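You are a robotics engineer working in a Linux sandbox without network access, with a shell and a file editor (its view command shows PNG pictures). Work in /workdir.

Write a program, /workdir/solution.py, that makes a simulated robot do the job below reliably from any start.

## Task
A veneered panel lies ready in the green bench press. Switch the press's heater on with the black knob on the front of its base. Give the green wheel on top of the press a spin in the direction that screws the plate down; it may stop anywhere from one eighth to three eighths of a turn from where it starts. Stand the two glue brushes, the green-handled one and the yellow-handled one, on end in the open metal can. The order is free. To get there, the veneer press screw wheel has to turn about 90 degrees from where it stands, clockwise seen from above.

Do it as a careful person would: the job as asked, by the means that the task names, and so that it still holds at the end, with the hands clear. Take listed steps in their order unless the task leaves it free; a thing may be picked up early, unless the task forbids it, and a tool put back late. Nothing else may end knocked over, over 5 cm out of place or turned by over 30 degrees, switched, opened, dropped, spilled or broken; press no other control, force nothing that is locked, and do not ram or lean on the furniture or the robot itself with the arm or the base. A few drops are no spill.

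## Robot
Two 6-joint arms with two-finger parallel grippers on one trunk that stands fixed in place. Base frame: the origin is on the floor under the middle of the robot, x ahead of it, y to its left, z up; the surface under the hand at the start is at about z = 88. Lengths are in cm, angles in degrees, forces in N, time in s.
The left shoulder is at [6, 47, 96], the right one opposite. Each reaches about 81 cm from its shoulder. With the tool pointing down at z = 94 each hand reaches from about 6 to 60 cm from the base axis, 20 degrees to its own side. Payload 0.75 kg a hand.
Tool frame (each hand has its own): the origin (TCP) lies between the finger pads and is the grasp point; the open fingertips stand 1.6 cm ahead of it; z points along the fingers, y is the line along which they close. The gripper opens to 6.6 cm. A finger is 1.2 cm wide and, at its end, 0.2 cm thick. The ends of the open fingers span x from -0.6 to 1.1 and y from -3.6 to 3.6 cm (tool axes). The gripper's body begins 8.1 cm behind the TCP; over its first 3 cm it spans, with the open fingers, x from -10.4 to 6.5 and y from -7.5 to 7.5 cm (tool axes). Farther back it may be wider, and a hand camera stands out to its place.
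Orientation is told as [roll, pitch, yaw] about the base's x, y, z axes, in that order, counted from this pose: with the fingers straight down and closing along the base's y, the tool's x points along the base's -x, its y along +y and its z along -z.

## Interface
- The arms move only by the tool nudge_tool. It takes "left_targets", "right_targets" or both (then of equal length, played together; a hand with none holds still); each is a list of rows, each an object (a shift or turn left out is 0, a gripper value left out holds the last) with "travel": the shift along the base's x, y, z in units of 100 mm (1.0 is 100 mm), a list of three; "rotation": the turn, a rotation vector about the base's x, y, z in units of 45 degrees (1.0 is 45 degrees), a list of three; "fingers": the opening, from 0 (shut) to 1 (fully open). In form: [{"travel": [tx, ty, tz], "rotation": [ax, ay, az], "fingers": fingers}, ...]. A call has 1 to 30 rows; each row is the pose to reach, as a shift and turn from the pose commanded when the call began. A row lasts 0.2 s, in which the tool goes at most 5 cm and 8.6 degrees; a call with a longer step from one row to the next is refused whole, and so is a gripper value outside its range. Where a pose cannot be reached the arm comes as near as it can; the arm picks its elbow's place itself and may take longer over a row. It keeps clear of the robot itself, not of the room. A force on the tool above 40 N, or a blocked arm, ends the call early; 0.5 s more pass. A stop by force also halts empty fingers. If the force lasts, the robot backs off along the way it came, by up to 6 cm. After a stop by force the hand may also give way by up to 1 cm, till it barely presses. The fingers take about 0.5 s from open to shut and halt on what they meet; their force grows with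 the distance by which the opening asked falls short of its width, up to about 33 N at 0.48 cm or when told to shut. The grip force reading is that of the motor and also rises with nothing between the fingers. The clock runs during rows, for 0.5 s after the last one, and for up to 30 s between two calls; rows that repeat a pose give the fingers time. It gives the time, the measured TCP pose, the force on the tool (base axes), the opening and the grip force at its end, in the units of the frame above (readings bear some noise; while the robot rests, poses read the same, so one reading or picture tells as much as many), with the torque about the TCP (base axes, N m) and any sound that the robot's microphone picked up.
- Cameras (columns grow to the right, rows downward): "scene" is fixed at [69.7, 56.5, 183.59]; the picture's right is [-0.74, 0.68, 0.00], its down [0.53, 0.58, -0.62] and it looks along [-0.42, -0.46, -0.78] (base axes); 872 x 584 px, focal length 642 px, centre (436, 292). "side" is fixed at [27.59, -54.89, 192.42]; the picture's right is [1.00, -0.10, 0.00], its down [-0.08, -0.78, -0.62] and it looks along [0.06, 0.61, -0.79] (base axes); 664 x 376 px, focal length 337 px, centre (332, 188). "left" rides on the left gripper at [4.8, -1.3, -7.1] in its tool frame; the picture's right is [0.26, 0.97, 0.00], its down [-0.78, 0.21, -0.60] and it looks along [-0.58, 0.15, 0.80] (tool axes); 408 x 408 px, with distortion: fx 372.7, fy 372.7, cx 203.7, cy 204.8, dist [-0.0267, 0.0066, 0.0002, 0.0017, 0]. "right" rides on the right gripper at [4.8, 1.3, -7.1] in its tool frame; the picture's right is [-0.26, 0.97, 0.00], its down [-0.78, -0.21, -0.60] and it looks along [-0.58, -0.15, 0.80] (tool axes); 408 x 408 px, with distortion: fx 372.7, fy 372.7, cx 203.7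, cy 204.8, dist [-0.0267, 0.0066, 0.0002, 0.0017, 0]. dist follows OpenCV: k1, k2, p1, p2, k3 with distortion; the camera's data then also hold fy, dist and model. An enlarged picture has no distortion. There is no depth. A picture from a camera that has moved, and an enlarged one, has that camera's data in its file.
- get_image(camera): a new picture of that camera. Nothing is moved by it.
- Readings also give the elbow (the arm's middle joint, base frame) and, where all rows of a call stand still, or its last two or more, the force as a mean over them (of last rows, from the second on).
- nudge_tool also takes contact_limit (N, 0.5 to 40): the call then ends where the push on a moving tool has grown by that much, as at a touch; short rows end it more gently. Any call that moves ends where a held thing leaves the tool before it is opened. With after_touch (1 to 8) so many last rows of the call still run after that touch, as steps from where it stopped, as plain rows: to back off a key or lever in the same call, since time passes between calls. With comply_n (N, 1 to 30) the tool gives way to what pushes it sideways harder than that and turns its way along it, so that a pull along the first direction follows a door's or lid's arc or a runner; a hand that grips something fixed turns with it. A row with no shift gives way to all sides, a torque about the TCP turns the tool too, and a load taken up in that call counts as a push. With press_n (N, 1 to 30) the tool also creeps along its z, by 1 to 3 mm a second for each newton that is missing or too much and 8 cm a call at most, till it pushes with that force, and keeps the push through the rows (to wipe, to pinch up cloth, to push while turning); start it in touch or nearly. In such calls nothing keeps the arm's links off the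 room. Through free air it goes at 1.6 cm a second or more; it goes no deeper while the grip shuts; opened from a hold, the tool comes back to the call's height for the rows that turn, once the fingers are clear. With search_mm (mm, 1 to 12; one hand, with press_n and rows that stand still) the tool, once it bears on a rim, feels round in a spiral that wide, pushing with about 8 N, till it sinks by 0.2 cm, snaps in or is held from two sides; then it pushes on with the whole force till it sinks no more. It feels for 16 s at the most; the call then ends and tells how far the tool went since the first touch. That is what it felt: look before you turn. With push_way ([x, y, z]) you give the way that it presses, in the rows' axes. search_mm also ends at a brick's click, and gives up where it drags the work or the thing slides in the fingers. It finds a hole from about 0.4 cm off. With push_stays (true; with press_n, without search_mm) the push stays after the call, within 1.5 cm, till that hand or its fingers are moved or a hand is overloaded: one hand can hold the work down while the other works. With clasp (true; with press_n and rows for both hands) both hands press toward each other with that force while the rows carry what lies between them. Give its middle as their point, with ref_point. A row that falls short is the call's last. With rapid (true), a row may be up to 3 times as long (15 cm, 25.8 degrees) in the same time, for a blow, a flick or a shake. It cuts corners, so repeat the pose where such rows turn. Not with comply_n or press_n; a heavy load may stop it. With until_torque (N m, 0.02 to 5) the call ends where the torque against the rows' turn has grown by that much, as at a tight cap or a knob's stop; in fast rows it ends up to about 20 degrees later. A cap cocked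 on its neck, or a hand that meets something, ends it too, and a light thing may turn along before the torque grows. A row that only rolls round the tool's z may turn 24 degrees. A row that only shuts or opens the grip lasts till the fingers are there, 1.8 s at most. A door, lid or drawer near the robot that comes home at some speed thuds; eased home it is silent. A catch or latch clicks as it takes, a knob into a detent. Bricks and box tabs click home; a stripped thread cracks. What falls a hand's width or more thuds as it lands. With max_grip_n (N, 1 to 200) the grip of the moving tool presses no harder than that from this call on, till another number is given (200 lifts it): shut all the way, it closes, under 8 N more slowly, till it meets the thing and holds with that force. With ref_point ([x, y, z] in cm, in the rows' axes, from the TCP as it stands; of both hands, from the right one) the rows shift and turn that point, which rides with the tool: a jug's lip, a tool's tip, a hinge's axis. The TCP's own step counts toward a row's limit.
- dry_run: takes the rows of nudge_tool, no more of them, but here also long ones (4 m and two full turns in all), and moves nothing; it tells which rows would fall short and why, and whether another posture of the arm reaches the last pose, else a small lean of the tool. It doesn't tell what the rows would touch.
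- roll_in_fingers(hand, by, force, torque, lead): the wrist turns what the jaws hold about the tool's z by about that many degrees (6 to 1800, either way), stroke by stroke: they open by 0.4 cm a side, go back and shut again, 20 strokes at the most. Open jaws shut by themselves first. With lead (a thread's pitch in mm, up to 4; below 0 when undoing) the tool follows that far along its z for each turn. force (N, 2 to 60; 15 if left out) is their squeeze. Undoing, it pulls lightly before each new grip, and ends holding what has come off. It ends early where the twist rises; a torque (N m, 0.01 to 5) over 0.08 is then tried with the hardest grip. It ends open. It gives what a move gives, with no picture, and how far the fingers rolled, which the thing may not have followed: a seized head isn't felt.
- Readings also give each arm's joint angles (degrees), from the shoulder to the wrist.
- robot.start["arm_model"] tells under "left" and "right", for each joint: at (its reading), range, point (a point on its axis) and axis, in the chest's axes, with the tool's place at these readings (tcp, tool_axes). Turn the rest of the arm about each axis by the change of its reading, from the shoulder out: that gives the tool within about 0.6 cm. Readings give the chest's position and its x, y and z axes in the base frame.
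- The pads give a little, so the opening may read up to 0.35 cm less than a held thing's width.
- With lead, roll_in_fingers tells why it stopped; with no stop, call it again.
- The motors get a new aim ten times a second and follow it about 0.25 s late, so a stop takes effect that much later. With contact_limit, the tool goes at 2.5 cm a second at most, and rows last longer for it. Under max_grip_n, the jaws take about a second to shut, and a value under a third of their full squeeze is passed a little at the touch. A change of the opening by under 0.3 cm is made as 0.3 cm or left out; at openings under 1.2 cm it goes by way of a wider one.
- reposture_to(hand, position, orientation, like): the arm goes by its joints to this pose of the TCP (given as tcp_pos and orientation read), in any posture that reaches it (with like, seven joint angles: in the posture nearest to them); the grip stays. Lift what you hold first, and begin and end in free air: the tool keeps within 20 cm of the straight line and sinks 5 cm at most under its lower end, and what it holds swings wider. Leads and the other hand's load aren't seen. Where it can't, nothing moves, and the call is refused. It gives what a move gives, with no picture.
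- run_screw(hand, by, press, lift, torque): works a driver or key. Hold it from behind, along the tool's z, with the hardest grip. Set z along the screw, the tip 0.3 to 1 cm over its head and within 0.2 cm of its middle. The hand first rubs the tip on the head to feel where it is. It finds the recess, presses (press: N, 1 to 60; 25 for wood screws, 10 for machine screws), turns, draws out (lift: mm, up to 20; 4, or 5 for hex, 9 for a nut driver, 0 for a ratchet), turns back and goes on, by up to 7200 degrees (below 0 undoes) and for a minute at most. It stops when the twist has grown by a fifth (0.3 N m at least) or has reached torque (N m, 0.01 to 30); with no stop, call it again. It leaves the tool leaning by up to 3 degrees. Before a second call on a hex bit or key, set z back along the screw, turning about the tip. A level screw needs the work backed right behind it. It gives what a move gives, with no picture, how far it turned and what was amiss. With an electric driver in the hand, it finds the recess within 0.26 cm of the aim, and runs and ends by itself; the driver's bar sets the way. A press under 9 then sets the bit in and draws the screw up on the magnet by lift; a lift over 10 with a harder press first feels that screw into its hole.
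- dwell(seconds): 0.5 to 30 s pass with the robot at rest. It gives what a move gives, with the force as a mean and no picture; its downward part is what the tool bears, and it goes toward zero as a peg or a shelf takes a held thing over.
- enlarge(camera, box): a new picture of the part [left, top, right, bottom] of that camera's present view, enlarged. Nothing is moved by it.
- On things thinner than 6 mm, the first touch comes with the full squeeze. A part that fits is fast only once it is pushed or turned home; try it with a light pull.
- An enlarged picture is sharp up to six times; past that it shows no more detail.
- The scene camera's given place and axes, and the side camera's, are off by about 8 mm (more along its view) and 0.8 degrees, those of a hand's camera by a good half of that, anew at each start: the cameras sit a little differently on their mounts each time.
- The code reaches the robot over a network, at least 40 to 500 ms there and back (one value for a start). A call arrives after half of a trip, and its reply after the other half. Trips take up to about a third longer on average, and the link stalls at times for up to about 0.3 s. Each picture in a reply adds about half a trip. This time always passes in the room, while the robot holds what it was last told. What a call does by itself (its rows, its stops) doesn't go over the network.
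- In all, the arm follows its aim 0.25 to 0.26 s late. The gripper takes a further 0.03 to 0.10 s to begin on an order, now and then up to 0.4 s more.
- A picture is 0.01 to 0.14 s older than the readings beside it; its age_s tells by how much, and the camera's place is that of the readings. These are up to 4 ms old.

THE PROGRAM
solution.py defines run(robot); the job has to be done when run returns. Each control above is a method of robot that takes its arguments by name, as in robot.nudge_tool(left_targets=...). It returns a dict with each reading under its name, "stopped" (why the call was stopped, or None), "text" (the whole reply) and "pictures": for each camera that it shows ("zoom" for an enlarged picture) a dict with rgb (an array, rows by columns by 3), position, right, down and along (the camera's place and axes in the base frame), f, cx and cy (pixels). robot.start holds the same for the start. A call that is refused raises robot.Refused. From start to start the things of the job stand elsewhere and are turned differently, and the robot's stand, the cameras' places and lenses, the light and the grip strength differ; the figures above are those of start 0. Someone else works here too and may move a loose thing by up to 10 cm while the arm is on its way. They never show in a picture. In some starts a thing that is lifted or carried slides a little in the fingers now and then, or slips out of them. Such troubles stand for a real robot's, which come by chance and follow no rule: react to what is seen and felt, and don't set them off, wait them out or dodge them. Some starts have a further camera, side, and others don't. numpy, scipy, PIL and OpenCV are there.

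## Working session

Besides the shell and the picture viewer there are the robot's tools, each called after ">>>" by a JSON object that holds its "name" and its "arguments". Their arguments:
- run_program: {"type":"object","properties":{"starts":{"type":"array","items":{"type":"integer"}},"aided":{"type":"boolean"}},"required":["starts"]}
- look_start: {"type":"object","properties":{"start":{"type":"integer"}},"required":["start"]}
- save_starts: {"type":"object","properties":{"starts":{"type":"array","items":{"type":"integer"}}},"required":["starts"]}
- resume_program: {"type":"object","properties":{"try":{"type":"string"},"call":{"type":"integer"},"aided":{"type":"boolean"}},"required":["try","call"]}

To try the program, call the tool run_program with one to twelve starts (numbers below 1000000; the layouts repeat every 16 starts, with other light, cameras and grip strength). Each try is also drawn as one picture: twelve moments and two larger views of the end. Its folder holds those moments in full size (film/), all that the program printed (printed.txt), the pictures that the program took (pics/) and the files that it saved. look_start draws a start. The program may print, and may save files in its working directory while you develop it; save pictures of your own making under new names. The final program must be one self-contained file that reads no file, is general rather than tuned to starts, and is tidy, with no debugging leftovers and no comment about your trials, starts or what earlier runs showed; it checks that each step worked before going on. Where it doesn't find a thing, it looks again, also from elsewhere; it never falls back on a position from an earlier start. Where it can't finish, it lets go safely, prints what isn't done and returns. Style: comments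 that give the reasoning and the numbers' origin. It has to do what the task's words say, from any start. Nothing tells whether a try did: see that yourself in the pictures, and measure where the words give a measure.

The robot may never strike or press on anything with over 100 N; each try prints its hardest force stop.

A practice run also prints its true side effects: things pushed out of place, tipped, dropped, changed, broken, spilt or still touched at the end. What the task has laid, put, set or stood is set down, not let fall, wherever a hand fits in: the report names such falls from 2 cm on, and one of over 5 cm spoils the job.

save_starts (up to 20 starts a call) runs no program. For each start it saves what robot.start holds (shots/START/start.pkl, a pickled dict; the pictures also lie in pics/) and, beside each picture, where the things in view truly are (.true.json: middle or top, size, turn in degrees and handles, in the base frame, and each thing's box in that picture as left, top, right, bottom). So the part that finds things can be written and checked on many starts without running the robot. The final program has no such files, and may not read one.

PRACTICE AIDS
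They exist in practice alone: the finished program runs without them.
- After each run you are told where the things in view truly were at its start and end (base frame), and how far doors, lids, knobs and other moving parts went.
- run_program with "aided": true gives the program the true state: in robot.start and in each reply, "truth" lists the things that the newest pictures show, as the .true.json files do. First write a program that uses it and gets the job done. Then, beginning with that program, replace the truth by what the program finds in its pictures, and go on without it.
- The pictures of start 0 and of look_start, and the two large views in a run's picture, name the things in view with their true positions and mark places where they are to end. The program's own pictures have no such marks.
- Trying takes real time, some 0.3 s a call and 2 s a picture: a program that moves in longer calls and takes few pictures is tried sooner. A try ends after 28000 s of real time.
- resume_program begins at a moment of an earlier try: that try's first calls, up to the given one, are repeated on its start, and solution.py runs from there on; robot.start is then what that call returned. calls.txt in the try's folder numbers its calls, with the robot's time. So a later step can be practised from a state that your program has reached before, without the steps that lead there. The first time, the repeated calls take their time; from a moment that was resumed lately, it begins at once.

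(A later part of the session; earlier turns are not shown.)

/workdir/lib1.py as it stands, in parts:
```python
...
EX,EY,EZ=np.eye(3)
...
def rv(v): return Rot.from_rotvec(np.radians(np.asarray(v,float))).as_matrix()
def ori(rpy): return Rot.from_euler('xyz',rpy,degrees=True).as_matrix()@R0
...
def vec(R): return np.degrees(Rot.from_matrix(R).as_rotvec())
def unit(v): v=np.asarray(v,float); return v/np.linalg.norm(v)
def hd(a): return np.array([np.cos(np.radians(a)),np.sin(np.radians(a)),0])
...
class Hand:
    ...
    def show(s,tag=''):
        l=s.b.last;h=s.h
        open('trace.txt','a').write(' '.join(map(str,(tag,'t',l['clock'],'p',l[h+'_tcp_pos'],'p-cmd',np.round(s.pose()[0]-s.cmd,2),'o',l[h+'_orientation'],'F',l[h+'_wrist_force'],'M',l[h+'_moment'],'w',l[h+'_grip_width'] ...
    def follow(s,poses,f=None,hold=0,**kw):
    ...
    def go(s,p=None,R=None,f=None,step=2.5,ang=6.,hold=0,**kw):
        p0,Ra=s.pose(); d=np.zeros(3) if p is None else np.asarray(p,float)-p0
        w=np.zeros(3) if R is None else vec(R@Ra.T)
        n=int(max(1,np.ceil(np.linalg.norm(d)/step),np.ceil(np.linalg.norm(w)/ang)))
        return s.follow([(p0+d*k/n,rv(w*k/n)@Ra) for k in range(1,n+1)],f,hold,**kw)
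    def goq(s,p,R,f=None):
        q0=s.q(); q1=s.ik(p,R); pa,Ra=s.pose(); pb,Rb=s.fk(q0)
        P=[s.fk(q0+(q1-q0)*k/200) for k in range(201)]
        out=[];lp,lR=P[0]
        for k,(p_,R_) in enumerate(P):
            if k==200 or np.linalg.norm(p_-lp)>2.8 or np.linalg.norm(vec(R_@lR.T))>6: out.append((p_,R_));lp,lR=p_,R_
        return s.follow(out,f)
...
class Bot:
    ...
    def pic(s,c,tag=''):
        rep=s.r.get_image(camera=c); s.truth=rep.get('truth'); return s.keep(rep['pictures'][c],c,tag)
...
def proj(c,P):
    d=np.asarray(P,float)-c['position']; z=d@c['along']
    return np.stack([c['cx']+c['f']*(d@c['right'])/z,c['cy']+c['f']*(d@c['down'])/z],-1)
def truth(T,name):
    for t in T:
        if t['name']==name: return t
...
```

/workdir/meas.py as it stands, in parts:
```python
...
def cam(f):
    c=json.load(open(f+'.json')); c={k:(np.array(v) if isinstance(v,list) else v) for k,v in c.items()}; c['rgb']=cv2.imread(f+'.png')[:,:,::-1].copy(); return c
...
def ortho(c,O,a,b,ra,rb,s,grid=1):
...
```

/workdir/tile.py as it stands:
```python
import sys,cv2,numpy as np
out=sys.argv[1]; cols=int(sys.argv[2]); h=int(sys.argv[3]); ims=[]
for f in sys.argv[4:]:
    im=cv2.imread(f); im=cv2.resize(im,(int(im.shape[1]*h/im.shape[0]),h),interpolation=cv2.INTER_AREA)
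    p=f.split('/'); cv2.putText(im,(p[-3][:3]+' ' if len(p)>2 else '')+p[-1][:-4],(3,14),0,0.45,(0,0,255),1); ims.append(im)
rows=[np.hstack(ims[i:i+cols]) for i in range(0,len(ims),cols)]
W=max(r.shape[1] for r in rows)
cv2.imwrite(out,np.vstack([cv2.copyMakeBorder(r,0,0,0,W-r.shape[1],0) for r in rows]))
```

>>> {"name": "run_program", "arguments": {"starts": [8], "aided": true}}

```text
start 8: the program crashed; ended at 50 s after 42 calls; force stops 0; side effects: none; picture: runs/005_start8/film.png
truly, at the start (base frame, cm): veneer press heater switch middle [56.8, 36.0, 91.6], turned to -0.0 degrees (shut 0.0, open 90.0); veneer press screw wheel middle [72.7, 23.0, 122.3], turned to 0.0 degrees (shut 0.0, open 1800.0); glue brush middle [48.0, -24.6, 88.6], turned -180.0 degrees; boiler can middle [43.8, -14.6, 93.5], turned -80.0 degrees; hide glue brush middle [58.3, -36.9, 88.6], turned -93.0 degrees; glue rag middle [45.3, -44.7, 88.3], its own corners [[36.9, -52.5, 88.4], [52.6, -53.0, 88.3], [53.4, -37.3, 88.3], [37.7, -36.8, 88.4]], 100% lying open
truly, at the end (base frame, cm): veneer press heater switch middle [56.8, 36.0, 91.6], turned to -0.0 degrees (shut 0.0, open 90.0); veneer press screw wheel middle [72.7, 23.0, 122.3], turned to 0.0 degrees (shut 0.0, open 1800.0); glue brush middle [48.0, -24.6, 88.6], turned -180.0 degrees; boiler can middle [44.9, -13.7, 93.5], turned -76.0 degrees; hide glue brush middle [58.3, -36.9, 88.6], turned -93.0 degrees; glue rag middle [45.3, -44.7, 88.3], its own corners [[36.9, -52.5, 88.4], [52.6, -53.0, 88.3], [53.4, -37.3, 88.3], [37.7, -36.8, 88.4]], 100% lying open; veneer press platen middle [73.0, 23.0, 103.2], slid to 0.0 (shut 0.0, open 4.0); laid-up veneer panel middle [73.0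, 23.0, 97.4], turned 0.0 degrees
truly, parts that move: veneer press heater switch turns from 0 (shut) to 90 (open) degrees: -0 at the start, -0 to -0 on the way, -0 at the end; veneer press screw wheel turns from 0 (shut) to 1800 (open) degrees: 0 at the start, 0 to 0 on the way, 0 at the end; veneer press platen slides from 0 (shut) to 40 (open) mm: 0 at the start, 0 to 0 on the way, 0 at the end; glide drawer slides from 0 (shut) to 306 (open) mm: 0 at the start, 0 to 0 on the way, 0 at the end
Traceback (most recent call last):
  File "solution.py", line 96, in run
    if tag=='survey': Rh.go(Rh.pose()[0]*[1,1,0]+EZ*116); Rh.goq(p,grasp_R(d,0))
                                                          ~~~~~~^^^^^^^^^^^^^^^^
  File "solution.py", line 53, in goq
    P=[s.fk(q0+(q1-q0)*k/200) for k in range(201)]
                ~~^~~
TypeError: unsupported operand type(s) for -: 'NoneType' and 'float'
```

```bash
cd /workdir; ls runs/005_start8; cat runs/005_start8/trace.txt | cut -c1-190; python3 tile.py my/t.png 5 330 $(ls runs/005_start8/pics/*.png | grep -v 000_)
```

```text
calls.txt
film
film.png
pics
printed.txt
solution.py
trace.txt
far0 t 2.9 p [46.1 36.1 99.86] p-cmd [-0.3   0.1   0.36] o [0.0 -43.4 0.6] F [1.6 -0.4 7.6] M [0.18 0.3 0.2] w 6.6 0.1 q [ 23  -9 123 -34  29  48] stop None []
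  [46.4 36.  99.5] t 6.6 p [46.43 35.93 99.3] p-cmd [-0.39  0.06 -0.58] o [0.3 -42.5 -0.5] F [-10.5 5.2 -5.2] M [-0.2 -0.33 -0.21] w 6.6 0.0 q [ 22  -8 122 -32  29  45] stop None []
far-45 t 9.8 p [47.65 38.5 98.12] p-cmd [-0.14 -0.08  0.3 ] o [-53.9 -29.4 34.3] F [-1.6 -2.8 4.2] M [0.3 0.03 0.27] w 6.6 0.1 q [ -3  -4 131  88  33 -56] stop None []
  [47.4  38.64 97.24] t 11.0 p [47.54 38.6 97.28] p-cmd [-0.01 -0.12  0.35] o [-54.2 -28.9 34.0] F [2.1 -2.0 6.7] M [0.35 0.09 0.34] w 6.6 0.0 q [ -4  -3 132  91  34 -59] stop None []
near-45 t 13.3 p [52.06 37.63 93.0] p-cmd [-0.35  0.18 -0.39] o [-53.7 -27.8 33.1] F [-14.0 0.8 2.2] M [-0.33 -0.06 -0.25] w 6.6 0.0 q [ -2  10 124  98  34 -67] stop None []
  [52.4  37.34 93.74] t 16.9 p [52.59 37.41 93.69] p-cmd [-0.21 -0.01 -1.78] o [-54.0 -28.9 33.8] F [7.4 -1.0 -8.0] M [0.3 0.09 0.35] w 6.6 0.1 q [ -1  10 123  99  32 -67] stop None []
near0 t 20.2 p [52.07 36.28 94.11] p-cmd [-0.54  0.27 -1.18] o [-0.3 -42.4 -1.5] F [-5.6 3.7 -5.0] M [-0.22 -0.27 -0.19] w 6.6 0.0 q [ 18   6 117 -34  19  45] stop None []
  [52.4 36.  93.5] t 23.8 p [52.41 35.87 93.52] p-cmd [-0.29  0.08  0.03] o [0.0 -43.1 -0.1] F [-6.9 3.0 1.5] M [-0.19 -0.29 -0.28] w 6.6 0.0 q [ 19   7 117 -42  19  54] stop None []
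near45 t 27.1 p [52.17 34.85 93.44] p-cmd [-0.52  0.27 -0.27] o [52.9 -28.5 -32.8] F [-13.2 9.8 1.6] M [-0.35 0.04 -0.22] w 6.6 0.0 q [ 34  20 107 -72  58  61] stop None []
  [52.4  34.66 93.74] t 28.4 p [52.48 34.67 93.76] p-cmd [-0.44  0.28 -0.25] o [54.1 -28.3 -33.7] F [-11.5 9.4 2.2] M [-0.41 0.1 -0.25] w 6.6 0.2 q [ 35  20 107 -73  59  60] stop None []
far45 t 30.7 p [47.95 32.98 96.12] p-cmd [ 0.11 -0.1  -1.36] o [54.4 -28.1 -34.0] F [13.0 -9.7 -5.0] M [-0.22 -0.03 -0.43] w 6.6 0.0 q [ 41  14 112 -69  64  60] stop None []
  [47.4  33.36 97.24] t 31.9 p [47.33 33.21 97.23] p-cmd [ 0.03 -0.26 -1.37] o [53.9 -28.5 -33.2] F [13.1 -9.6 -4.7] M [-0.24 0.02 -0.28] w 6.6 0.0 q [ 41  12 112 -68  65  59] stop None []
glue brushsurvey t 38.8 p [37.16 -24.77 118.55] p-cmd [ 0.16 -0.14 -0.11] o [0.0 0.0 0.0] F [-14.3 -11.0 -16.8] M [0.3 -0.29 0.06] w 6.6 0.1 q [ 36  12  50   0 119  36] stop None []
glue brushfar t 42.8 p [37.87 -24.53 100.87] p-cmd [ 0.18 -0.07 -0.83] o [-0.1 -30.3 0.1] F [11.1 9.9 2.2] M [-0.37 0.15 -0.18] w 6.6 0.1 q [ 46  -6 113 -26  55  58] stop None []
glue brushnear t 47.2 p [41.95 -24.71 93.68] p-cmd [-0.29 -0.37 -0.52] o [0.0 -30.0 -0.2] F [-9.2 -9.5 -2.2] M [0.38 -0.17 0.18] w 6.59 0.0 q [ 41   4 115 -30  42  60] stop None []
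```

View /workdir/my/t.png

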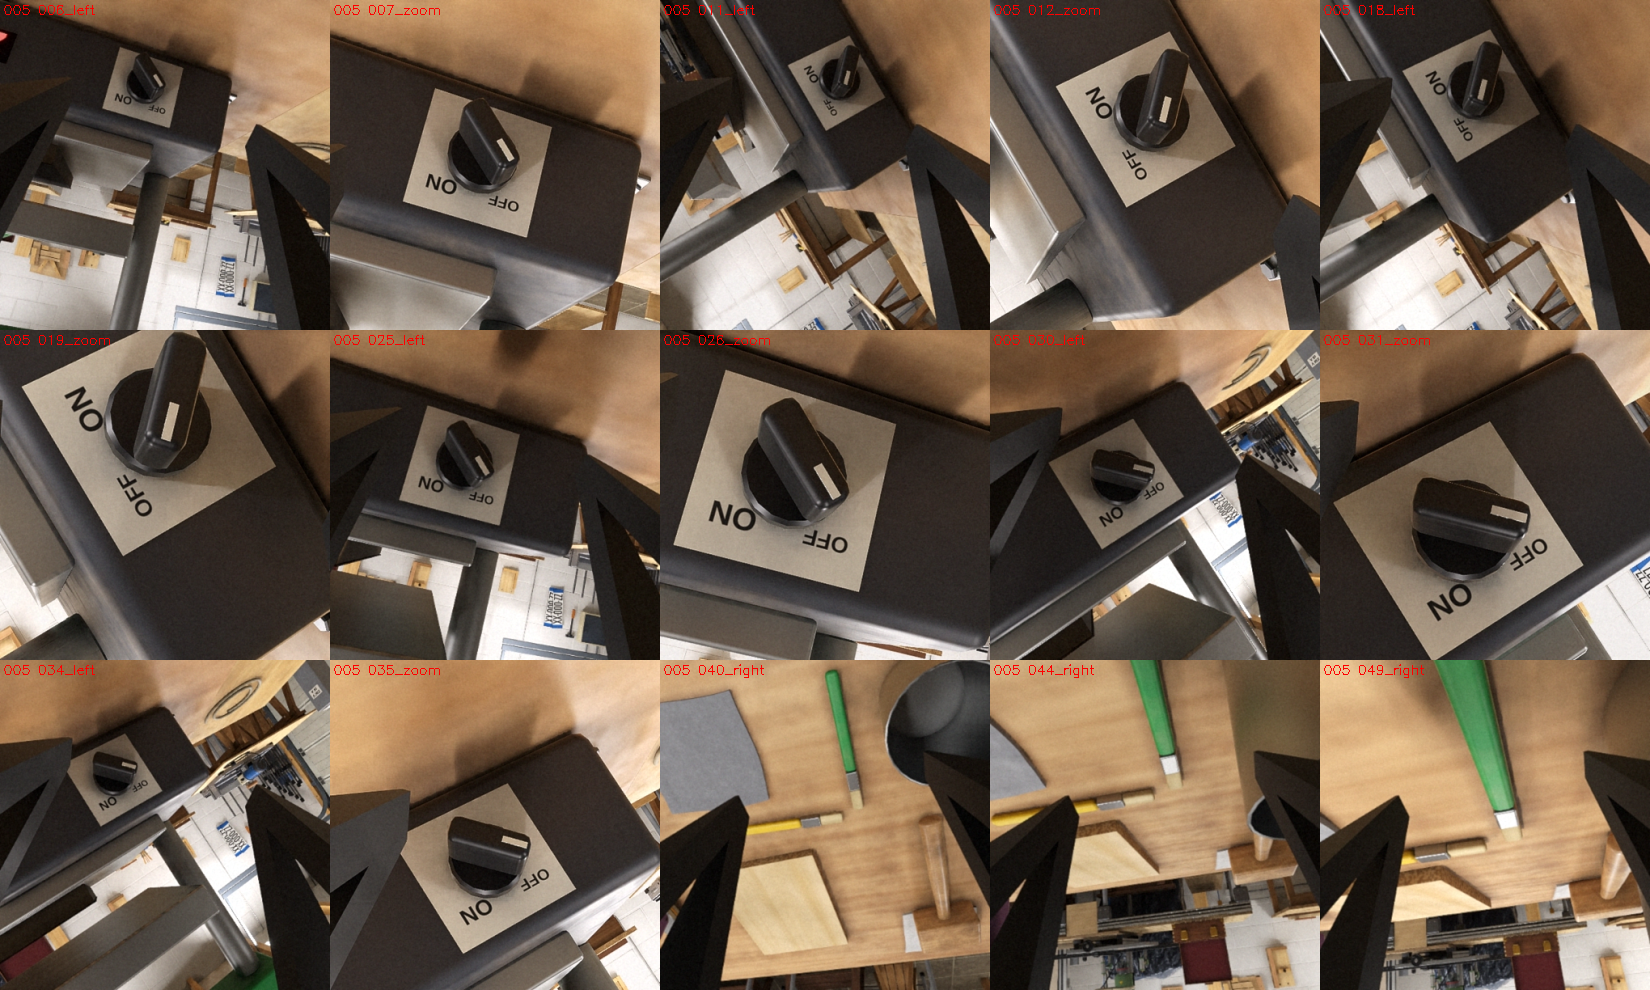

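```bash
cd /workdir; cat > vis1.py <<'E'
from scipy.optimize import least_squares
def project(cam,P):
    d=np.asarray(P,float)-cam['position']; z=d@cam['along']; z=np.where(z>0.5,z,np.nan)
    x=d@cam['right']/z; y=d@cam['down']/z
    if cam.get('dist') is not None:
        k1,k2,p1,p2,k3=cam['dist']; r=np.minimum(x*x+y*y,1.0); k=1+r*(k1+r*(k2+r*k3))
        x,y=x*k+2*p1*x*y+p2*(r+2*x*x),y*k+p1*(r+2*y*y)+2*p2*x*y
    return np.stack([cam['cx']+cam['f']*x-0.5,cam['cy']+cam.get('fy',cam['f'])*y-0.5],-1)
def sample(cam,P,img=None):
    img=cam['rgb'] if img is None else img
    u=np.nan_to_num(project(cam,P),nan=-9).astype(np.float32); sh=u.shape[:-1]; u=u.reshape(-1,sh[-1],2)
    out=cv2.remap(img.astype(np.float32),u[...,0],u[...,1],cv2.INTER_LINEAR,borderMode=cv2.BORDER_CONSTANT,borderValue=(np.nan,)*3)
    return out.reshape(sh+img.shape[2:])
def grid(O,a,b,ha,hb,res):
    A,B=np.meshgrid(np.arange(-ha,ha+res/2,res),np.arange(-hb,hb+res/2,res))
    return O+A[...,None]*a+B[...,None]*b
def fit_plate(cam,c,R,hw=2.5,hh=2.5,reach=5.):
    gray=np.log(cam['rgb'].mean(2)+20.)
    G=grid(c,R[:,1],R[:,2],reach+4,reach+4,0.1); im=sample(cam,G,gray); im=np.where(np.isnan(im),np.nanmedian(im),im).astype(np.float32)
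    best=(-1,)
    for s in np.arange(0.75,1.35,0.05):
        n=int(32*s); Y,X=np.mgrid[-n:n+1,-n:n+1]*0.1/s
        T=((np.maximum(abs(X),abs(Y))<2.5)&(np.hypot(X,Y)>1.5)).astype(np.float32)
        _,v,_,(i,j)=cv2.minMaxLoc(cv2.matchTemplate(im,T,cv2.TM_CCOEFF_NORMED))
        if v>best[0]: best=(v,s,G[j+n,i+n])
    v,s,P=best; c=cam['position']+(P-cam['position'])/s; Rp=R
    t=np.linspace(-0.92,0.92,24)
    N=np.repeat([[0,1,0],[0,-1,0],[0,0,1],[0,0,-1]],24,0).astype(float)
    Tn=np.cross(N,EX); M=(N+Tn*np.tile(t,4)[:,None])*[0,hw,hh]
    for span in (0.5,0.25,0.15):
        o=np.linspace(-span,span,41); P=c+(M[:,None]+o[:,None]*N[:,None])@R.T
        prof=sample(cam,P,gray); step=np.nan_to_num(prof[:,:-4]-prof[:,4:]); k=step.argmax(1); 
        w=np.clip(step-0.6*step.max(1,keepdims=True),0,None)*(abs(np.arange(37)-k[:,None])<5)+1e-9
        off=(w*o[2:-2]).sum(1)/w.sum(1); ok=(step.max(1)>0.4*np.median(step.max(1)))&~np.isnan(prof).any(1)
        rays=(c+(M+off[:,None]*N)@R.T-cam['position'])[ok]
        def res(x):
            Q=rv(x[3:])@Rp; o_=(cam['position']-x[:3])@Q; d=rays@Q; H=o_-d*(o_[0]/d[:,:1])
            return np.r_[((H-M[ok])*N[ok]).sum(1)/0.02,x[3:]/4]
        r=least_squares(res,np.r_[c,vec(R@Rp.T)],loss='cauchy'); c,R=r.x[:3],rv(r.x[3:])@Rp
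    return c,R,v,(abs(r.fun[:-3])<2).sum(),np.median(abs(r.fun[:-3]))*0.02
E
cat > t1.py <<'E'
exec(open('lib1.py').read()); exec(open('vis1.py').read())
from meas import cam,ortho
import glob
K=np.array([58,36,91.6]); ims=[]
for f in sorted(glob.glob('runs/005_start8/pics/*.png')):
    if '000_' in f or 'right' in f: continue
    C=cam(f[:-4])
    out=[]
    for hh in (2.5,2.4,2.6):
        c,R,v,n,m=fit_plate(C,K,np.eye(3),2.5,hh); out.append((n,round(m,3),vec(R).round(1)))
        if hh==2.5: c0,R0_=c,R
    print(f[-12:-4],(c0-K).round(2),round(v,2),*out)
    if 'zoom' in f:
        ims.append(np.vstack([ortho(C,c0-R0_[:,0]*dx,-R0_[:,1],-R0_[:,2],(-3,3),(-3,3),45) for dx in (0,2.4,2.7)]))
cv2.imwrite('my/t.png',(255*(np.hstack(ims)/255.)**0.6).astype(np.uint8))
E
python3 t1.py
```

```text
006_left [ 0.74 -0.57 -0.15] 0.69 (np.int64(92), np.float64(0.005), array([ 2.9, -0.6, -2.8])) (np.int64(90), np.float64(0.008), array([ 2.9,  4.5, -2.8])) (np.int64(92), np.float64(0.008), array([ 3. , -4.6, -2.6]))
007_zoom [ 0.8  -0.57 -0.18] 0.68 (np.int64(92), np.float64(0.003), array([ 2.8, -0.6, -2.4])) (np.int64(92), np.float64(0.006), array([ 2.7,  4.5, -2.8])) (np.int64(92), np.float64(0.005), array([ 2.9, -4.7, -2.2]))
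011_left [-0.09 -1.68 -0.86] 0.67 (np.int64(93), np.float64(0.005), array([ 2.5, -0.2, -3.5])) (np.int64(93), np.float64(0.01), array([ 3.6,  3.8, -1. ])) (np.int64(93), np.float64(0.008), array([ 1.7, -3.9, -5.1]))
012_zoom [-0.02 -1.69 -0.89] 0.66 (np.int64(93), np.float64(0.003), array([ 2.5, -0.1, -3.6])) (np.int64(93), np.float64(0.008), array([ 3.6,  3.9, -1.1])) (np.int64(93), np.float64(0.006), array([ 1.7, -3.9, -5.1]))
018_left [ 0.07 -1.71 -0.81] 0.64 (np.int64(95), np.float64(0.004), array([ 2.4, -0.3, -3.7])) (np.int64(90), np.float64(0.011), array([3.3, 2.9, 0.2])) (np.int64(91), np.float64(0.01), array([ 1.7, -4.7, -5.2]))
019_zoom [ 0.1  -1.71 -0.83] 0.62 (np.int64(85), np.float64(0.001), array([ 2.3, -0.1, -4. ])) (np.int64(79), np.float64(0.003), array([ 2.8,  5. , -2.7])) (np.int64(84), np.float64(0.003), array([ 2. , -4.7, -4.6]))
025_left [ 0.74 -0.91 -0.4 ] 0.71 (np.int64(96), np.float64(0.004), array([ 2.8, -0.4, -2.9])) (np.int64(83), np.float64(0.009), array([ 2.9,  7. , -3.1])) (np.int64(89), np.float64(0.009), array([ 2.7, -5.8, -2.7]))
026_zoom [ 0.76 -0.91 -0.41] 0.7 (np.int64(96), np.float64(0.001), array([ 2.7, -0.5, -2.9])) (np.int64(84), np.float64(0.006), array([ 3. ,  7. , -2.9])) (np.int64(89), np.float64(0.004), array([ 2.6, -6.2, -3.1]))
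030_left [ 1.1  -0.92  0.38] 0.72 (np.int64(96), np.float64(0.004), array([ 2.2, -1.1, -2.5])) (np.int64(86), np.float64(0.006), array([ 2.1, -0.2, -9. ])) (np.int64(82), np.float64(0.006), array([ 2.5, -7.8, -1.2]))
031_zoom [ 1.13 -0.92  0.37] 0.72 (np.int64(95), np.float64(0.001), array([ 2.3, -1.1, -2.5])) (np.int64(83), np.float64(0.005), array([ 2.1, -0.3, -9.3])) (np.int64(82), np.float64(0.006), array([ 2.5, -7.7, -1.3]))
034_left [ 1.12 -0.91  0.67] 0.71 (np.int64(91), np.float64(0.005), array([ 2. , -1.5, -2.7])) (np.int64(90), np.float64(0.008), array([ 1.2,  2. , -7. ])) (np.int64(92), np.float64(0.01), array([ 2.9, -5.6,  0.6]))
035_zoom [ 1.19 -0.89  0.65] 0.71 (np.int64(91), np.float64(0.002), array([ 2.1, -1.3, -2.5])) (np.int64(90), np.float64(0.008), array([ 1.2,  1.9, -7.2])) (np.int64(91), np.float64(0.009), array([ 3. , -5.7,  0.4]))
```

View /workdir/my/t.png

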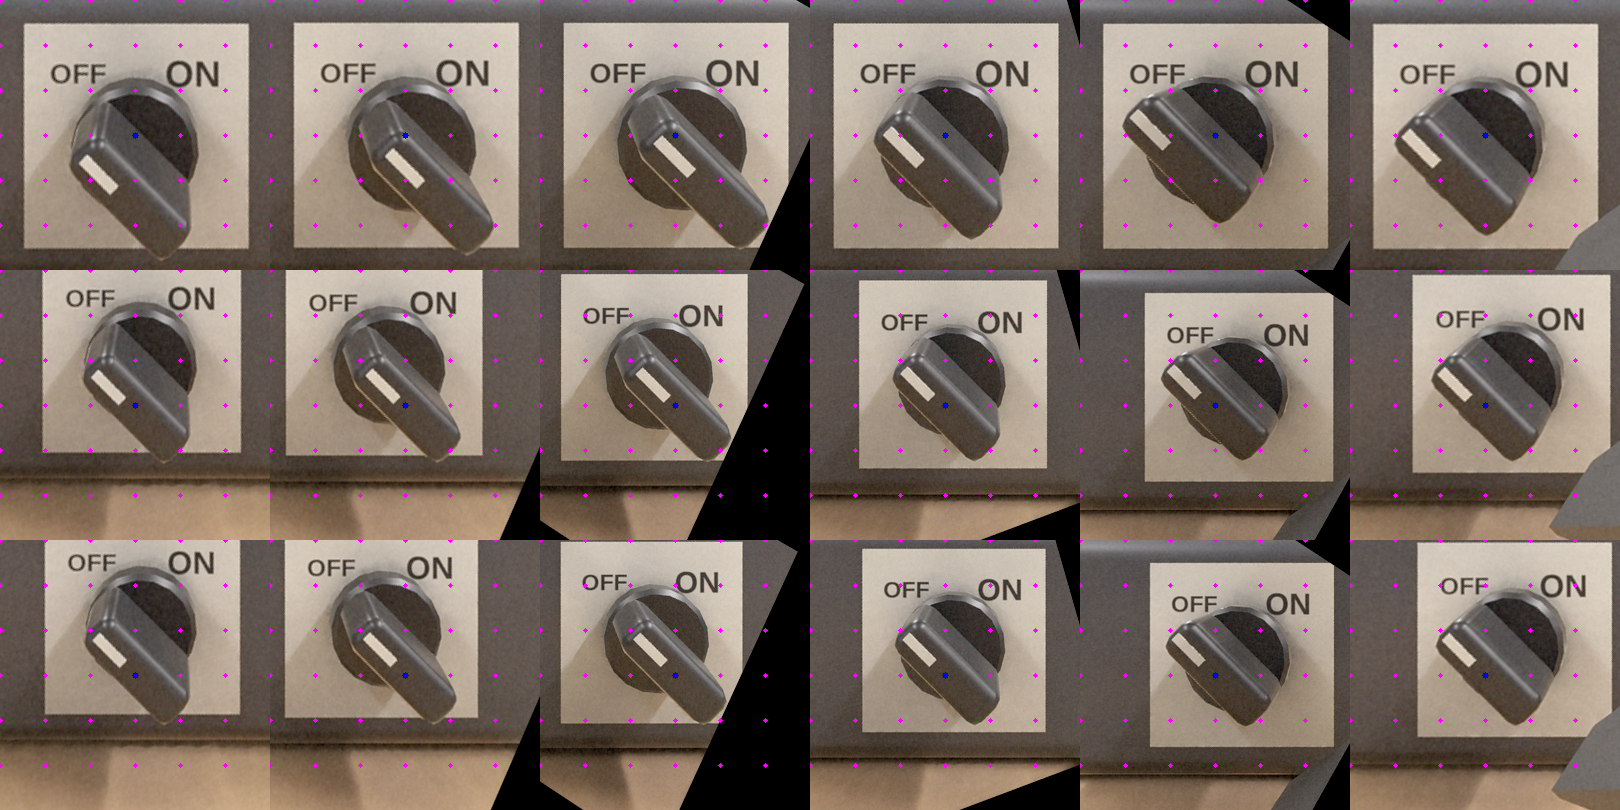

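```bash
cd /workdir; cat > t2.py <<'E'
exec(open('lib1.py').read()); exec(open('vis1.py').read())
for h in ('left','right'):
    ims=[]
    for s in (0,1,5,8,11,15):
        d=pickle.load(open(f'shots/{s}/start.pkl','rb')); c=d['pictures'][h]
        p,R=np.array(d[h+'_tcp_pos']),ori(d[h+'_orientation'])
        if s==0: print(h,((c['position']-p)@R).round(2),(c['right']@R).round(3),(c['down']@R).round(3),(c['along']@R).round(3),c['f'])
        im=(255*(c['rgb'][:,:,::-1]/255.)**0.7).astype(np.uint8).copy()
        for sg in (1,-1):
            for a,b in (((0.85,3.5,1.6),(2.7,5.9,-5)),((0.85,3.3,1.6),(-0.25,3.3,1.6)),((-0.25,3.3,1.6),(-2.4,3.9,-5))):
                P=np.linspace(a,b,30)*[1,sg,1]; 
                for u in project(c,p+P@R.T):
                    if np.isfinite(u).all(): cv2.circle(im,tuple(np.round(u).astype(int)),1,(0,0,255),-1)
        ims.append(cv2.resize(im[40:340],(286,210),interpolation=cv2.INTER_AREA))
    if h=='left': A=np.hstack(ims)
cv2.imwrite('my/t.png',np.vstack([A,np.hstack(ims)]))
print([pickle.load(open(f'shots/{s}/start.pkl','rb'))['pictures']['left']['f'] for s in range(16)])
E
python3 t2.py
```

```text
left [ 4.78 -1.26 -7.02] [0.256 0.967 0.001] [-0.776  0.206 -0.597] [-0.577  0.152  0.803] 372.7
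right [ 4.76  1.26 -7.05] [-0.258  0.966  0.001] [-0.775 -0.206 -0.597] [-0.577 -0.155  0.802] 372.7
[372.7, 372.7, 372.7, 372.7, 372.7, 372.7, 372.7, 372.7, 372.7, 372.7, 372.7, 372.7, 372.7, 372.7, 372.7, 372.7]
```

View /workdir/my/t.png

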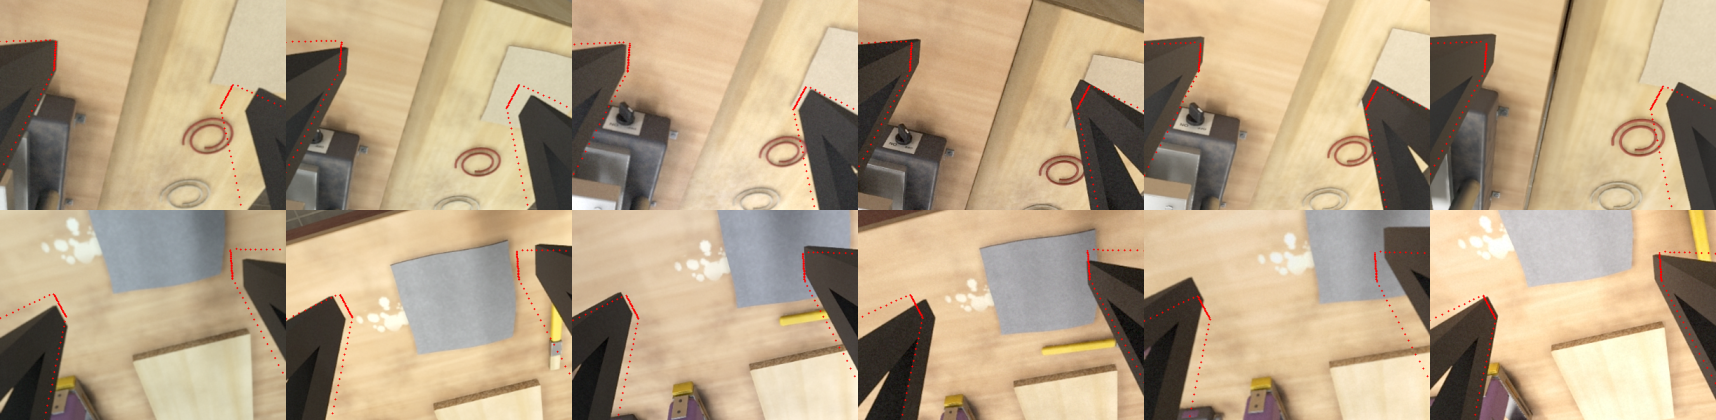

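```bash
cd /workdir; cat > vis2.py <<'E'
def finger_outline(w,sh):
    x1,x0,t,ax,ay,bx,by=sh
    A=np.array([x1,w/2+t,1.6]);B=np.array([x1,w/2,1.6]);C=np.array([x0,w/2,1.6])
    segs=[(A+[ax,ay,-2.],A),(B,C),(C,C+[bx,by,-2.5])]
    P=np.concatenate([np.linspace(a,b,14)[1:-1] for a,b in segs]); D=np.repeat([unit(np.subtract(b,a)) for a,b in segs],12,0)
    return np.r_[P,P*[1,-1,1]],np.r_[D,-D*[1,-1,1]]
SH=[0.85,-0.25,0.2,0.56,0.73,-0.81,0.23]
def fit_mount(cam,p,R,w,sh=SH,t0=None):
    P,D=finger_outline(w,sh); P=p+P@R.T; D=D@R.T
    g=np.log(cam['rgb'].mean(2)+15.).astype(np.float32)
    d=project(cam,P+0.05*D)-project(cam,P); n=d[:,::-1]*[1,-1]/np.linalg.norm(d,axis=1)[:,None]
    def score(T,gap,blur):
        u=project(cam,P-T[:,None]).astype(np.float32); im=cv2.GaussianBlur(g,(0,0),blur); out=0
        for s in (1,-1):
            v=(u+s*gap*n).astype(np.float32); out=out+s*cv2.remap(im,v[...,0],v[...,1],cv2.INTER_LINEAR,borderMode=cv2.BORDER_REPLICATE)
        return np.tanh(out*SGN).mean(1)
    B=np.stack([cam['right'],cam['down'],cam['along']]); t=np.zeros(3) if t0 is None else R@t0
    for span,k,gap,blur in (((1.,1.,2.),21,4,2.5),((.12,.12,.24),13,1.5,0.8),((.02,.02,.05),7,1.5,0.8))[0 if t0 is None else 1:]:
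        T=t+np.stack(np.meshgrid(*[np.linspace(-s,s,k) for s in span]),-1).reshape(-1,3)@B
        S=score(T,gap,blur); t=T[S.argmax()]
    return t@R,S.max()
SGN=-1
E
cat > t2.py <<'E'
exec(open('lib1.py').read()); exec(open('vis1.py').read());exec(open('vis2.py').read())
from scipy.optimize import minimize
import time
D=[]
for h in ('left','right'):
    for s in range(16):
        d=pickle.load(open(f'shots/{s}/start.pkl','rb')); D.append((d['pictures'][h],np.array(d[h+'_tcp_pos']),ori(d[h+'_orientation']),d[h+'_grip_width']))
for SGN in (1,-1): print(SGN,[round(float(fit_mount(*d)[1]),2) for d in D[:3]+D[-3:]])
SGN=1 if SGN==-1 and fit_mount(*D[0])[1]<0.6 else -1
sh=np.array(SH); T=[fit_mount(*d,sh)[0] for d in D]
for it in range(3):
    for i in (1,2,3,4,5,6):
        best=None
        for dv in (-0.08,-0.03,0,0.03,0.08):
            s2=sh.copy(); s2[i]+=dv; r=[fit_mount(*d,s2,t) for d,t in zip(D[::2],T[::2])]; v=np.mean([x[1] for x in r])
            if best is None or v>best[0]: best=(v,s2)
        sh=best[1]
    r=[fit_mount(*d,sh) for d in D]; T=[x[0] for x in r]; print(sh.round(2),best[0])
T=np.array(T); print(np.array([x[1] for x in r]).round(2))
for k in (0,1): print(T[16*k:16*k+16].mean(0).round(2),T[16*k:16*k+16].std(0).round(2),abs(T[16*k:16*k+16]).max(0).round(2))
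E
time python3 t2.py
```

```text
1 [0.03, 0.08, 0.08, 0.04, 0.04, 0.06]
-1 [0.42, 0.54, 0.6, 0.63, 0.55, 0.6]
[ 0.85 -0.33  0.23  0.48  0.65 -0.73  0.2 ] 0.056290098
[ 0.85 -0.36  0.23  0.4   0.57 -0.73  0.17] 0.057433993
[ 0.85 -0.39  0.2   0.32  0.49 -0.81  0.17] 0.06407663
[0.04 0.09 0.1  0.04 0.06 0.07 0.05 0.1  0.08 0.08 0.08 0.07 0.1  0.09
 0.07 0.04 0.05 0.06 0.05 0.12 0.06 0.05 0.04 0.06 0.05 0.06 0.06 0.05
 0.06 0.08 0.07 0.06]
[ 1.49 -0.04 -0.48] [0.72 0.34 0.79] [2.12 0.74 1.25]
[ 1.16 -0.1  -0.19] [0.91 0.41 0.7 ] [2.11 1.15 1.28]
real	0m25.680s
user	0m25.196s
sys	0m2.632s
```

```bash
cd /workdir; sed -i '/^for SGN/d;/^SGN=1 if/d' t2.py; time python3 t2.py
```

```text
[ 0.85 -0.17  0.12  0.48  0.7  -0.81  0.23] 0.7371664
[ 0.85 -0.17  0.15  0.45  0.78 -0.81  0.23] 0.7414983
[ 0.85 -0.17  0.15  0.45  0.78 -0.81  0.23] 0.74145085
[0.48 0.53 0.76 0.6  0.72 0.68 0.8  0.8  0.81 0.82 0.8  0.73 0.75 0.8
 0.69 0.66 0.73 0.79 0.75 0.84 0.75 0.78 0.8  0.85 0.78 0.76 0.81 0.67
 0.7  0.79 0.72 0.72]
[ 0.06 -0.11 -0.22] [0.29 0.26 0.62] [0.58 0.73 1.14]
[ 0.02 -0.08  0.04] [0.41 0.27 0.53] [0.86 0.6  1.03]
real	0m24.588s
user	0m24.086s
sys	0m2.558s
```

```bash
cd /workdir; sed -i 's/^SH=.*/SH=[0.85,-0.17,0.15,0.45,0.78,-0.81,0.23]/' vis2.py; cat >> vis2.py <<'E'
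def pointer(cam,c,R):
    g=np.log(cam['rgb'].mean(2)+15.); a=np.radians(np.arange(-70,71,1.))[:,None,None]
    r=np.linspace(0.35,0.85,6)[None,:,None]; U=np.cos(a)*R[:,2]-np.sin(a)*R[:,1]; V=np.cross(U,R[:,0]); O=c-2.45*R[:,0]
    f=lambda P: sample(cam,P,g).mean(1)
    s=f(O+r*U)-(f(O+r*U+0.27*V)+f(O+r*U-0.27*V))/2
    s=np.nan_to_num(s); w=np.clip(s-0.7*s.max(),0,None)
    return (w*np.degrees(a.ravel())).sum()/w.sum(),s.max()
E
cat > e4.py <<'E'
def note(*a): open('trace.txt','a').write(' '.join(str(np.round(x,2)) if not isinstance(x,str) else x for x in a)+'\n')
def run(robot):
    b=Bot(robot); T=robot.start['truth']; L=b.L
    K=np.array(truth(T,'veneer press heater switch')['pivot']); K0=K.copy(); Rp=np.eye(3)
    W=np.array(truth(T,'veneer press screw wheel')['pivot'])
    mount,sc=fit_mount(robot.start['pictures']['left'],*L.pose(),6.6); note('mount',mount,sc)
    Rk=ori([0,-40,0]); pad=np.array([0.3,0,1.0])
    def pose(K,Rp,roll,back,up=0):
        R=Rp@rv(EX*roll)@Rk; return K-Rp[:,0]*(1.85+back)+EZ*up-R@pad,R
    def look(K,Rp,tag):
        c=dict(b.pic('left',tag)); c['position']=c['position']+L.pose()[1]@mount
        K,Rp,v,n,m=fit_plate(c,K,Rp); note(tag,K-K0,vec(Rp),v,n,m,'ptr',*pointer(c,K,Rp),'true',truth(b.truth,'veneer press heater switch')['now']); return K,Rp
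    L.go(*pose(K,Rp,0,8,5)); K,Rp=look(K,Rp,'far')
    Ks={}
    for roll in (45,0,-45):
        L.go(*pose(K,Rp,roll,3.5,1.2)); L.show(); K,Rp=look(K,Rp,str(roll)); Ks[roll]=K
    L.go(*pose(K,Rp,-45,1.5,0.3),f=0.7); K,Rp=look(K,Rp,'n1')
    for i in range(4):
        L.go(*pose(K,Rp,-45,0),step=0.7,hold=1); K,Rp=look(K,Rp,'at'); e=L.pose()[0]-pose(K,Rp,-45,0)[0]; L.show(str(e.round(2)))
        if np.linalg.norm(e)<0.25: break
    L.go(f=0,hold=2); L.show('shut'); b.pic('left')
    co=np.polyfit([-45,0,45],np.array([Ks[-45],Ks[0],Ks[45]])-Ks[-45],2)
    e=L.pose()[0]-pose(K,Rp,-45,0)[0]
    for r0 in (-45,-15,15,45):
        P=[pose(K+e*0+np.array([r*r,r,1])@co,Rp,r,0) for r in np.arange(r0+3,min(r0+31,52),3)]
        L.follow(P); L.show('turn'); b.pic('left'); note('now',truth(b.truth,'veneer press heater switch')['now'])
    L.go(f=0.5,hold=2); L.show('open'); K=K+np.array([2025,45,1])@co
    L.go(*pose(K,Rp,45,3.5,1.2)); L.go(*pose(K,Rp,20,5,2),f=1); look(K,Rp,'after')
    L.go(*pose(K,Rp,0,12,14))
    # wheel
    H=W+[-7.2,0,5.5]
    def wR(yaw): return ori([0,-70,yaw])
    def wp(a,yaw,back=0,up=0):
        R=wR(yaw); return W+7.2*hd(180-a)+EZ*(5.3+up)-hd(yaw)*back-R@np.array([0.3,0,0.3]),R
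    L.goq(*wp(0,-20,18,3)); L.show('w0'); b.pic('left')
    L.go(*wp(0,-20,7,1)); L.show('w1'); b.pic('left')
    L.go(*wp(0,-20)); L.show('w2'); b.pic('left')
    L.go(f=0,hold=2,max_grip_n=10); L.show('shut'); b.pic('left')
    for a0 in (0,45):
        L.follow([wp(a,-20-a*0.1) for a in np.arange(a0+5,a0+46,5)]); L.show('turn'); b.pic('scene'); note('now',truth(b.truth,'veneer press screw wheel')['now'])
    L.go(f=1,hold=2); L.go(*wp(90,-29,8,2)); b.pic('left')
E
cat lib1.py vis1.py vis2.py e4.py > solution.py
```

```text
(no output)
```

>>> {"name": "run_program", "arguments": {"starts": [8], "aided": true}}

```text
start 8: the program ran to its end; ended at 58 s after 42 calls; force stops 0; side effects: none; picture: runs/006_start8/film.png
truly, at the start (base frame, cm): veneer press heater switch middle [56.8, 36.0, 91.6], turned to -0.0 degrees (shut 0.0, open 90.0); veneer press screw wheel middle [72.7, 23.0, 122.3], turned to 0.0 degrees (shut 0.0, open 1800.0); glue brush middle [48.0, -24.6, 88.6], turned -180.0 degrees; boiler can middle [43.8, -14.6, 93.5], turned -80.0 degrees; hide glue brush middle [58.3, -36.9, 88.6], turned -93.0 degrees; glue rag middle [45.3, -44.7, 88.3], its own corners [[36.9, -52.5, 88.4], [52.6, -53.0, 88.3], [53.4, -37.3, 88.3], [37.7, -36.8, 88.4]], 100% lying open
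truly, at the end (base frame, cm): veneer press heater switch middle [56.8, 36.0, 91.6], turned to 90.0 degrees (shut 0.0, open 90.0); veneer press screw wheel middle [72.8, 23.2, 122.3], turned to 56.8 degrees (shut 0.0, open 1800.0); glue brush middle [48.0, -24.6, 88.6], turned -180.0 degrees; boiler can middle [43.8, -14.6, 93.5], turned -80.0 degrees; hide glue brush middle [58.3, -36.9, 88.6], turned -93.0 degrees; veneer press platen middle [73.0, 23.0, 103.0], slid to 0.13 (shut 0.0, open 4.0); glue rag middle [45.3, -44.7, 88.3], its own corners [[36.9, -52.5, 88.4], [52.6, -53.0, 88.3], [53.4, -37.3, 88.3], [37.7, -36.8, 88.4]], 100% lying open
truly, parts that move: veneer press heater switch turns from 0 (shut) to 90 (open) degrees: -0 at the start, -0 to 90 on the way, 90 at the end; veneer press screw wheel turns from 0 (shut) to 1800 (open) degrees: 0 at the start, 0 to 56.8 on the way, 56.8 at the end; veneer press platen slides from 0 (shut) to 40 (open) mm: 0 at the start, 0 to 1.3 on the way, 1.3 at the end; glide drawer slides from 0 (shut) to 306 (open) mm: 0 at the start, 0 to 0 on the way, 0 at the end
```

```bash
cd /workdir; R=$(ls -d runs/* | tail -1); cut -c1-200 $R/trace.txt; python3 tile.py my/t.png 6 270 $(ls $R/pics/*left.png | tail -n +5)
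```

```text
mount [ 0.32 -0.06 -1.11] 0.81
far [-0.26 -0.72  0.36] [ 2.77 -0.26 -2.92] 0.7 93 0.01 ptr -53.46 1.52 true -0.0
 t 6.2 p [51.7 34.86 93.2] p-cmd [-0.58  0.18 -0.23] o [54.4 -24.9 -34.7] F [-11.7 8.9 2.0] M [-0.33 0.06 -0.21] w 6.6 0.0 q [ 35  20 108 -72  59  58] stop None []
45 [ 0.11 -1.38  0.75] [ 2.21 -1.21 -2.72] 0.7 96 0.0 ptr -50.71 1.18 true -0.0
 t 9.0 p [52.71 34.69 93.14] p-cmd [-0.21  0.02 -1.48] o [4.9 -39.7 -5.3] F [16.2 -7.2 -3.7] M [0.29 0.27 0.2] w 6.6 0.0 q [ 21  10 113 -37  25  47] stop None []
0 [-0.18 -0.93  0.28] [ 2.75 -0.69 -2.82] 0.76 96 0.0 ptr -52.38 1.18 true -0.0
 t 12.1 p [52.31 35.98 95.4] p-cmd [0.01 0.   0.19] o [-52.0 -30.0 29.2] F [2.1 -2.3 6.4] M [0.3 0.03 0.3] w 6.6 0.0 q [  0   8 121  90  32 -59] stop None []
-45 [-0.82 -1.19 -0.35] [ 2.49 -0.24 -3.55] 0.7 89 0.0 ptr -51.09 1.4 true -0.0
n1 [-0.85 -1.32 -0.37] [ 2.25 -0.15 -4.03] 0.67 84 0.0 ptr -47.92 1.22 true -0.0
at [-0.82 -1.2  -0.41] [ 2.33 -0.08 -4.  ] 0.6 74 0.0 ptr -48.21 1.14 true -0.0
[ 0.02 -0.   -0.07] t 15.7 p [54.99 35.6 91.83] p-cmd [-0.53  0.11 -0.32] o [-50.4 -28.3 25.7] F [-14.0 -1.2 2.9] M [0.36 0.02 0.29] w 4.6 0.0 q [  0  17 115  88  34 -60] stop None []
shut t 17.8 p [55.04 35.57 91.88] p-cmd [-0.48  0.08 -0.27] o [-50.6 -28.3 25.8] F [-9.8 0.8 3.0] M [0.12 0.17 0.23] w 0.98 32.7 q [  0  17 114  88  34 -60] stop None []
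turn t 21.0 p [55.42 35.46 92.39] p-cmd [-0.46  0.13 -0.45] o [-17.5 -37.8 7.7] F [-9.0 1.8 5.0] M [-0.1 0.48 0.24] w 0.98 33.2 q [ 11  13 110  20  17  -4] stop None []
now 28.7
turn t 24.2 p [55.74 35.01 92.92] p-cmd [-0.41  0.28 -0.44] o [21.8 -38.1 -17.8] F [-7.9 7.2 -1.1] M [-0.35 -0.41 0.34] w 1.01 32.7 q [ 23  16 105 -51  33  50] stop None []
now 59.8
turn t 27.5 p [55.92 34.24 93.04] p-cmd [-0.29  0.46 -0.34] o [54.6 -25.4 -36.0] F [-8.2 9.6 -0.2] M [-0.55 -0.1 0.2] w 1.04 33.1 q [ 32  26  99 -72  57  54] stop None ['heard: click']
now 90.0
turn t 29.1 p [55.92 34.06 93.03] p-cmd [-0.19  0.64 -0.22] o [60.1 -22.9 -37.8] F [-4.8 11.8 0.6] M [-1.12 0.0 -0.28] w 1.13 32.8 q [ 34  28  98 -75  62  54] stop None []
now 90.0
open t 31.1 p [55.81 33.55 93.09] p-cmd [-0.3   0.13 -0.16] o [60.8 -21.4 -39.4] F [-3.7 4.0 3.6] M [-0.34 0.08 -0.23] w 3.34 0.1 q [ 34  28  98 -76  62  52] stop None []
after [-0.01 -0.97  0.65] [ 2.61 -1.04 -2.53] 0.74 96 0.01 ptr 47.28 1.47 true 90.0
w0 t 39.5 p [48.92 29.67 130.85] p-cmd [ 0.03  0.19 -0.77] o [-3.2 -70.7 -17.1] F [-12.3 4.5 -12.0] M [0.27 0.45 0.06] w 6.6 0.1 q [ 23 -12  81  -4  41   5] stop None []
w1 t 41.9 p [59.13 25.34 128.32] p-cmd [ 0.1   0.07 -0.63] o [0.6 -70.3 -20.7] F [-18.0 6.8 -15.2] M [-0.13 -0.4 0.0] w 6.6 0.0 q [23  9 61 -5 40  4] stop None []
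w2 t 43.7 p [65.48 22.68 126.94] p-cmd [-0.05 -0.31 -0.88] o [-0.7 -69.9 -19.5] F [-25.5 10.7 -20.1] M [-0.09 -0.34 0.05] w 6.6 0.0 q [23 27 36 -4 48  4] stop None []
shut t 49.0 p [65.8 22.66 126.79] p-cmd [ 0.27 -0.33 -1.03] o [0.4 -69.8 -20.5] F [-22.9 9.6 -14.5] M [-0.17 -0.5 -0.08] w 1.58 9.5 q [23 28 35 -4 48  3] stop None []
turn t 52.1 p [67.35 26.78 126.53] p-cmd [-0.12 -1.71 -1.68] o [-0.4 -69.4 -25.4] F [-29.7 0.1 -19.1] M [-0.02 -0.59 0.05] w 1.58 9.1 q [ 15  29  33  13  50 -12] stop None []
now 38.9
turn t 54.0 p [68.82 28.26 126.62] p-cmd [-4.15 -3.74 -2.25] o [-0.7 -69.1 -25.7] F [-15.4 -7.0 -8.7] M [0.07 -0.52 0.15] w 1.58 9.3 q [ 13  38  16  15  58 -13] stop None []
now 53.6
```

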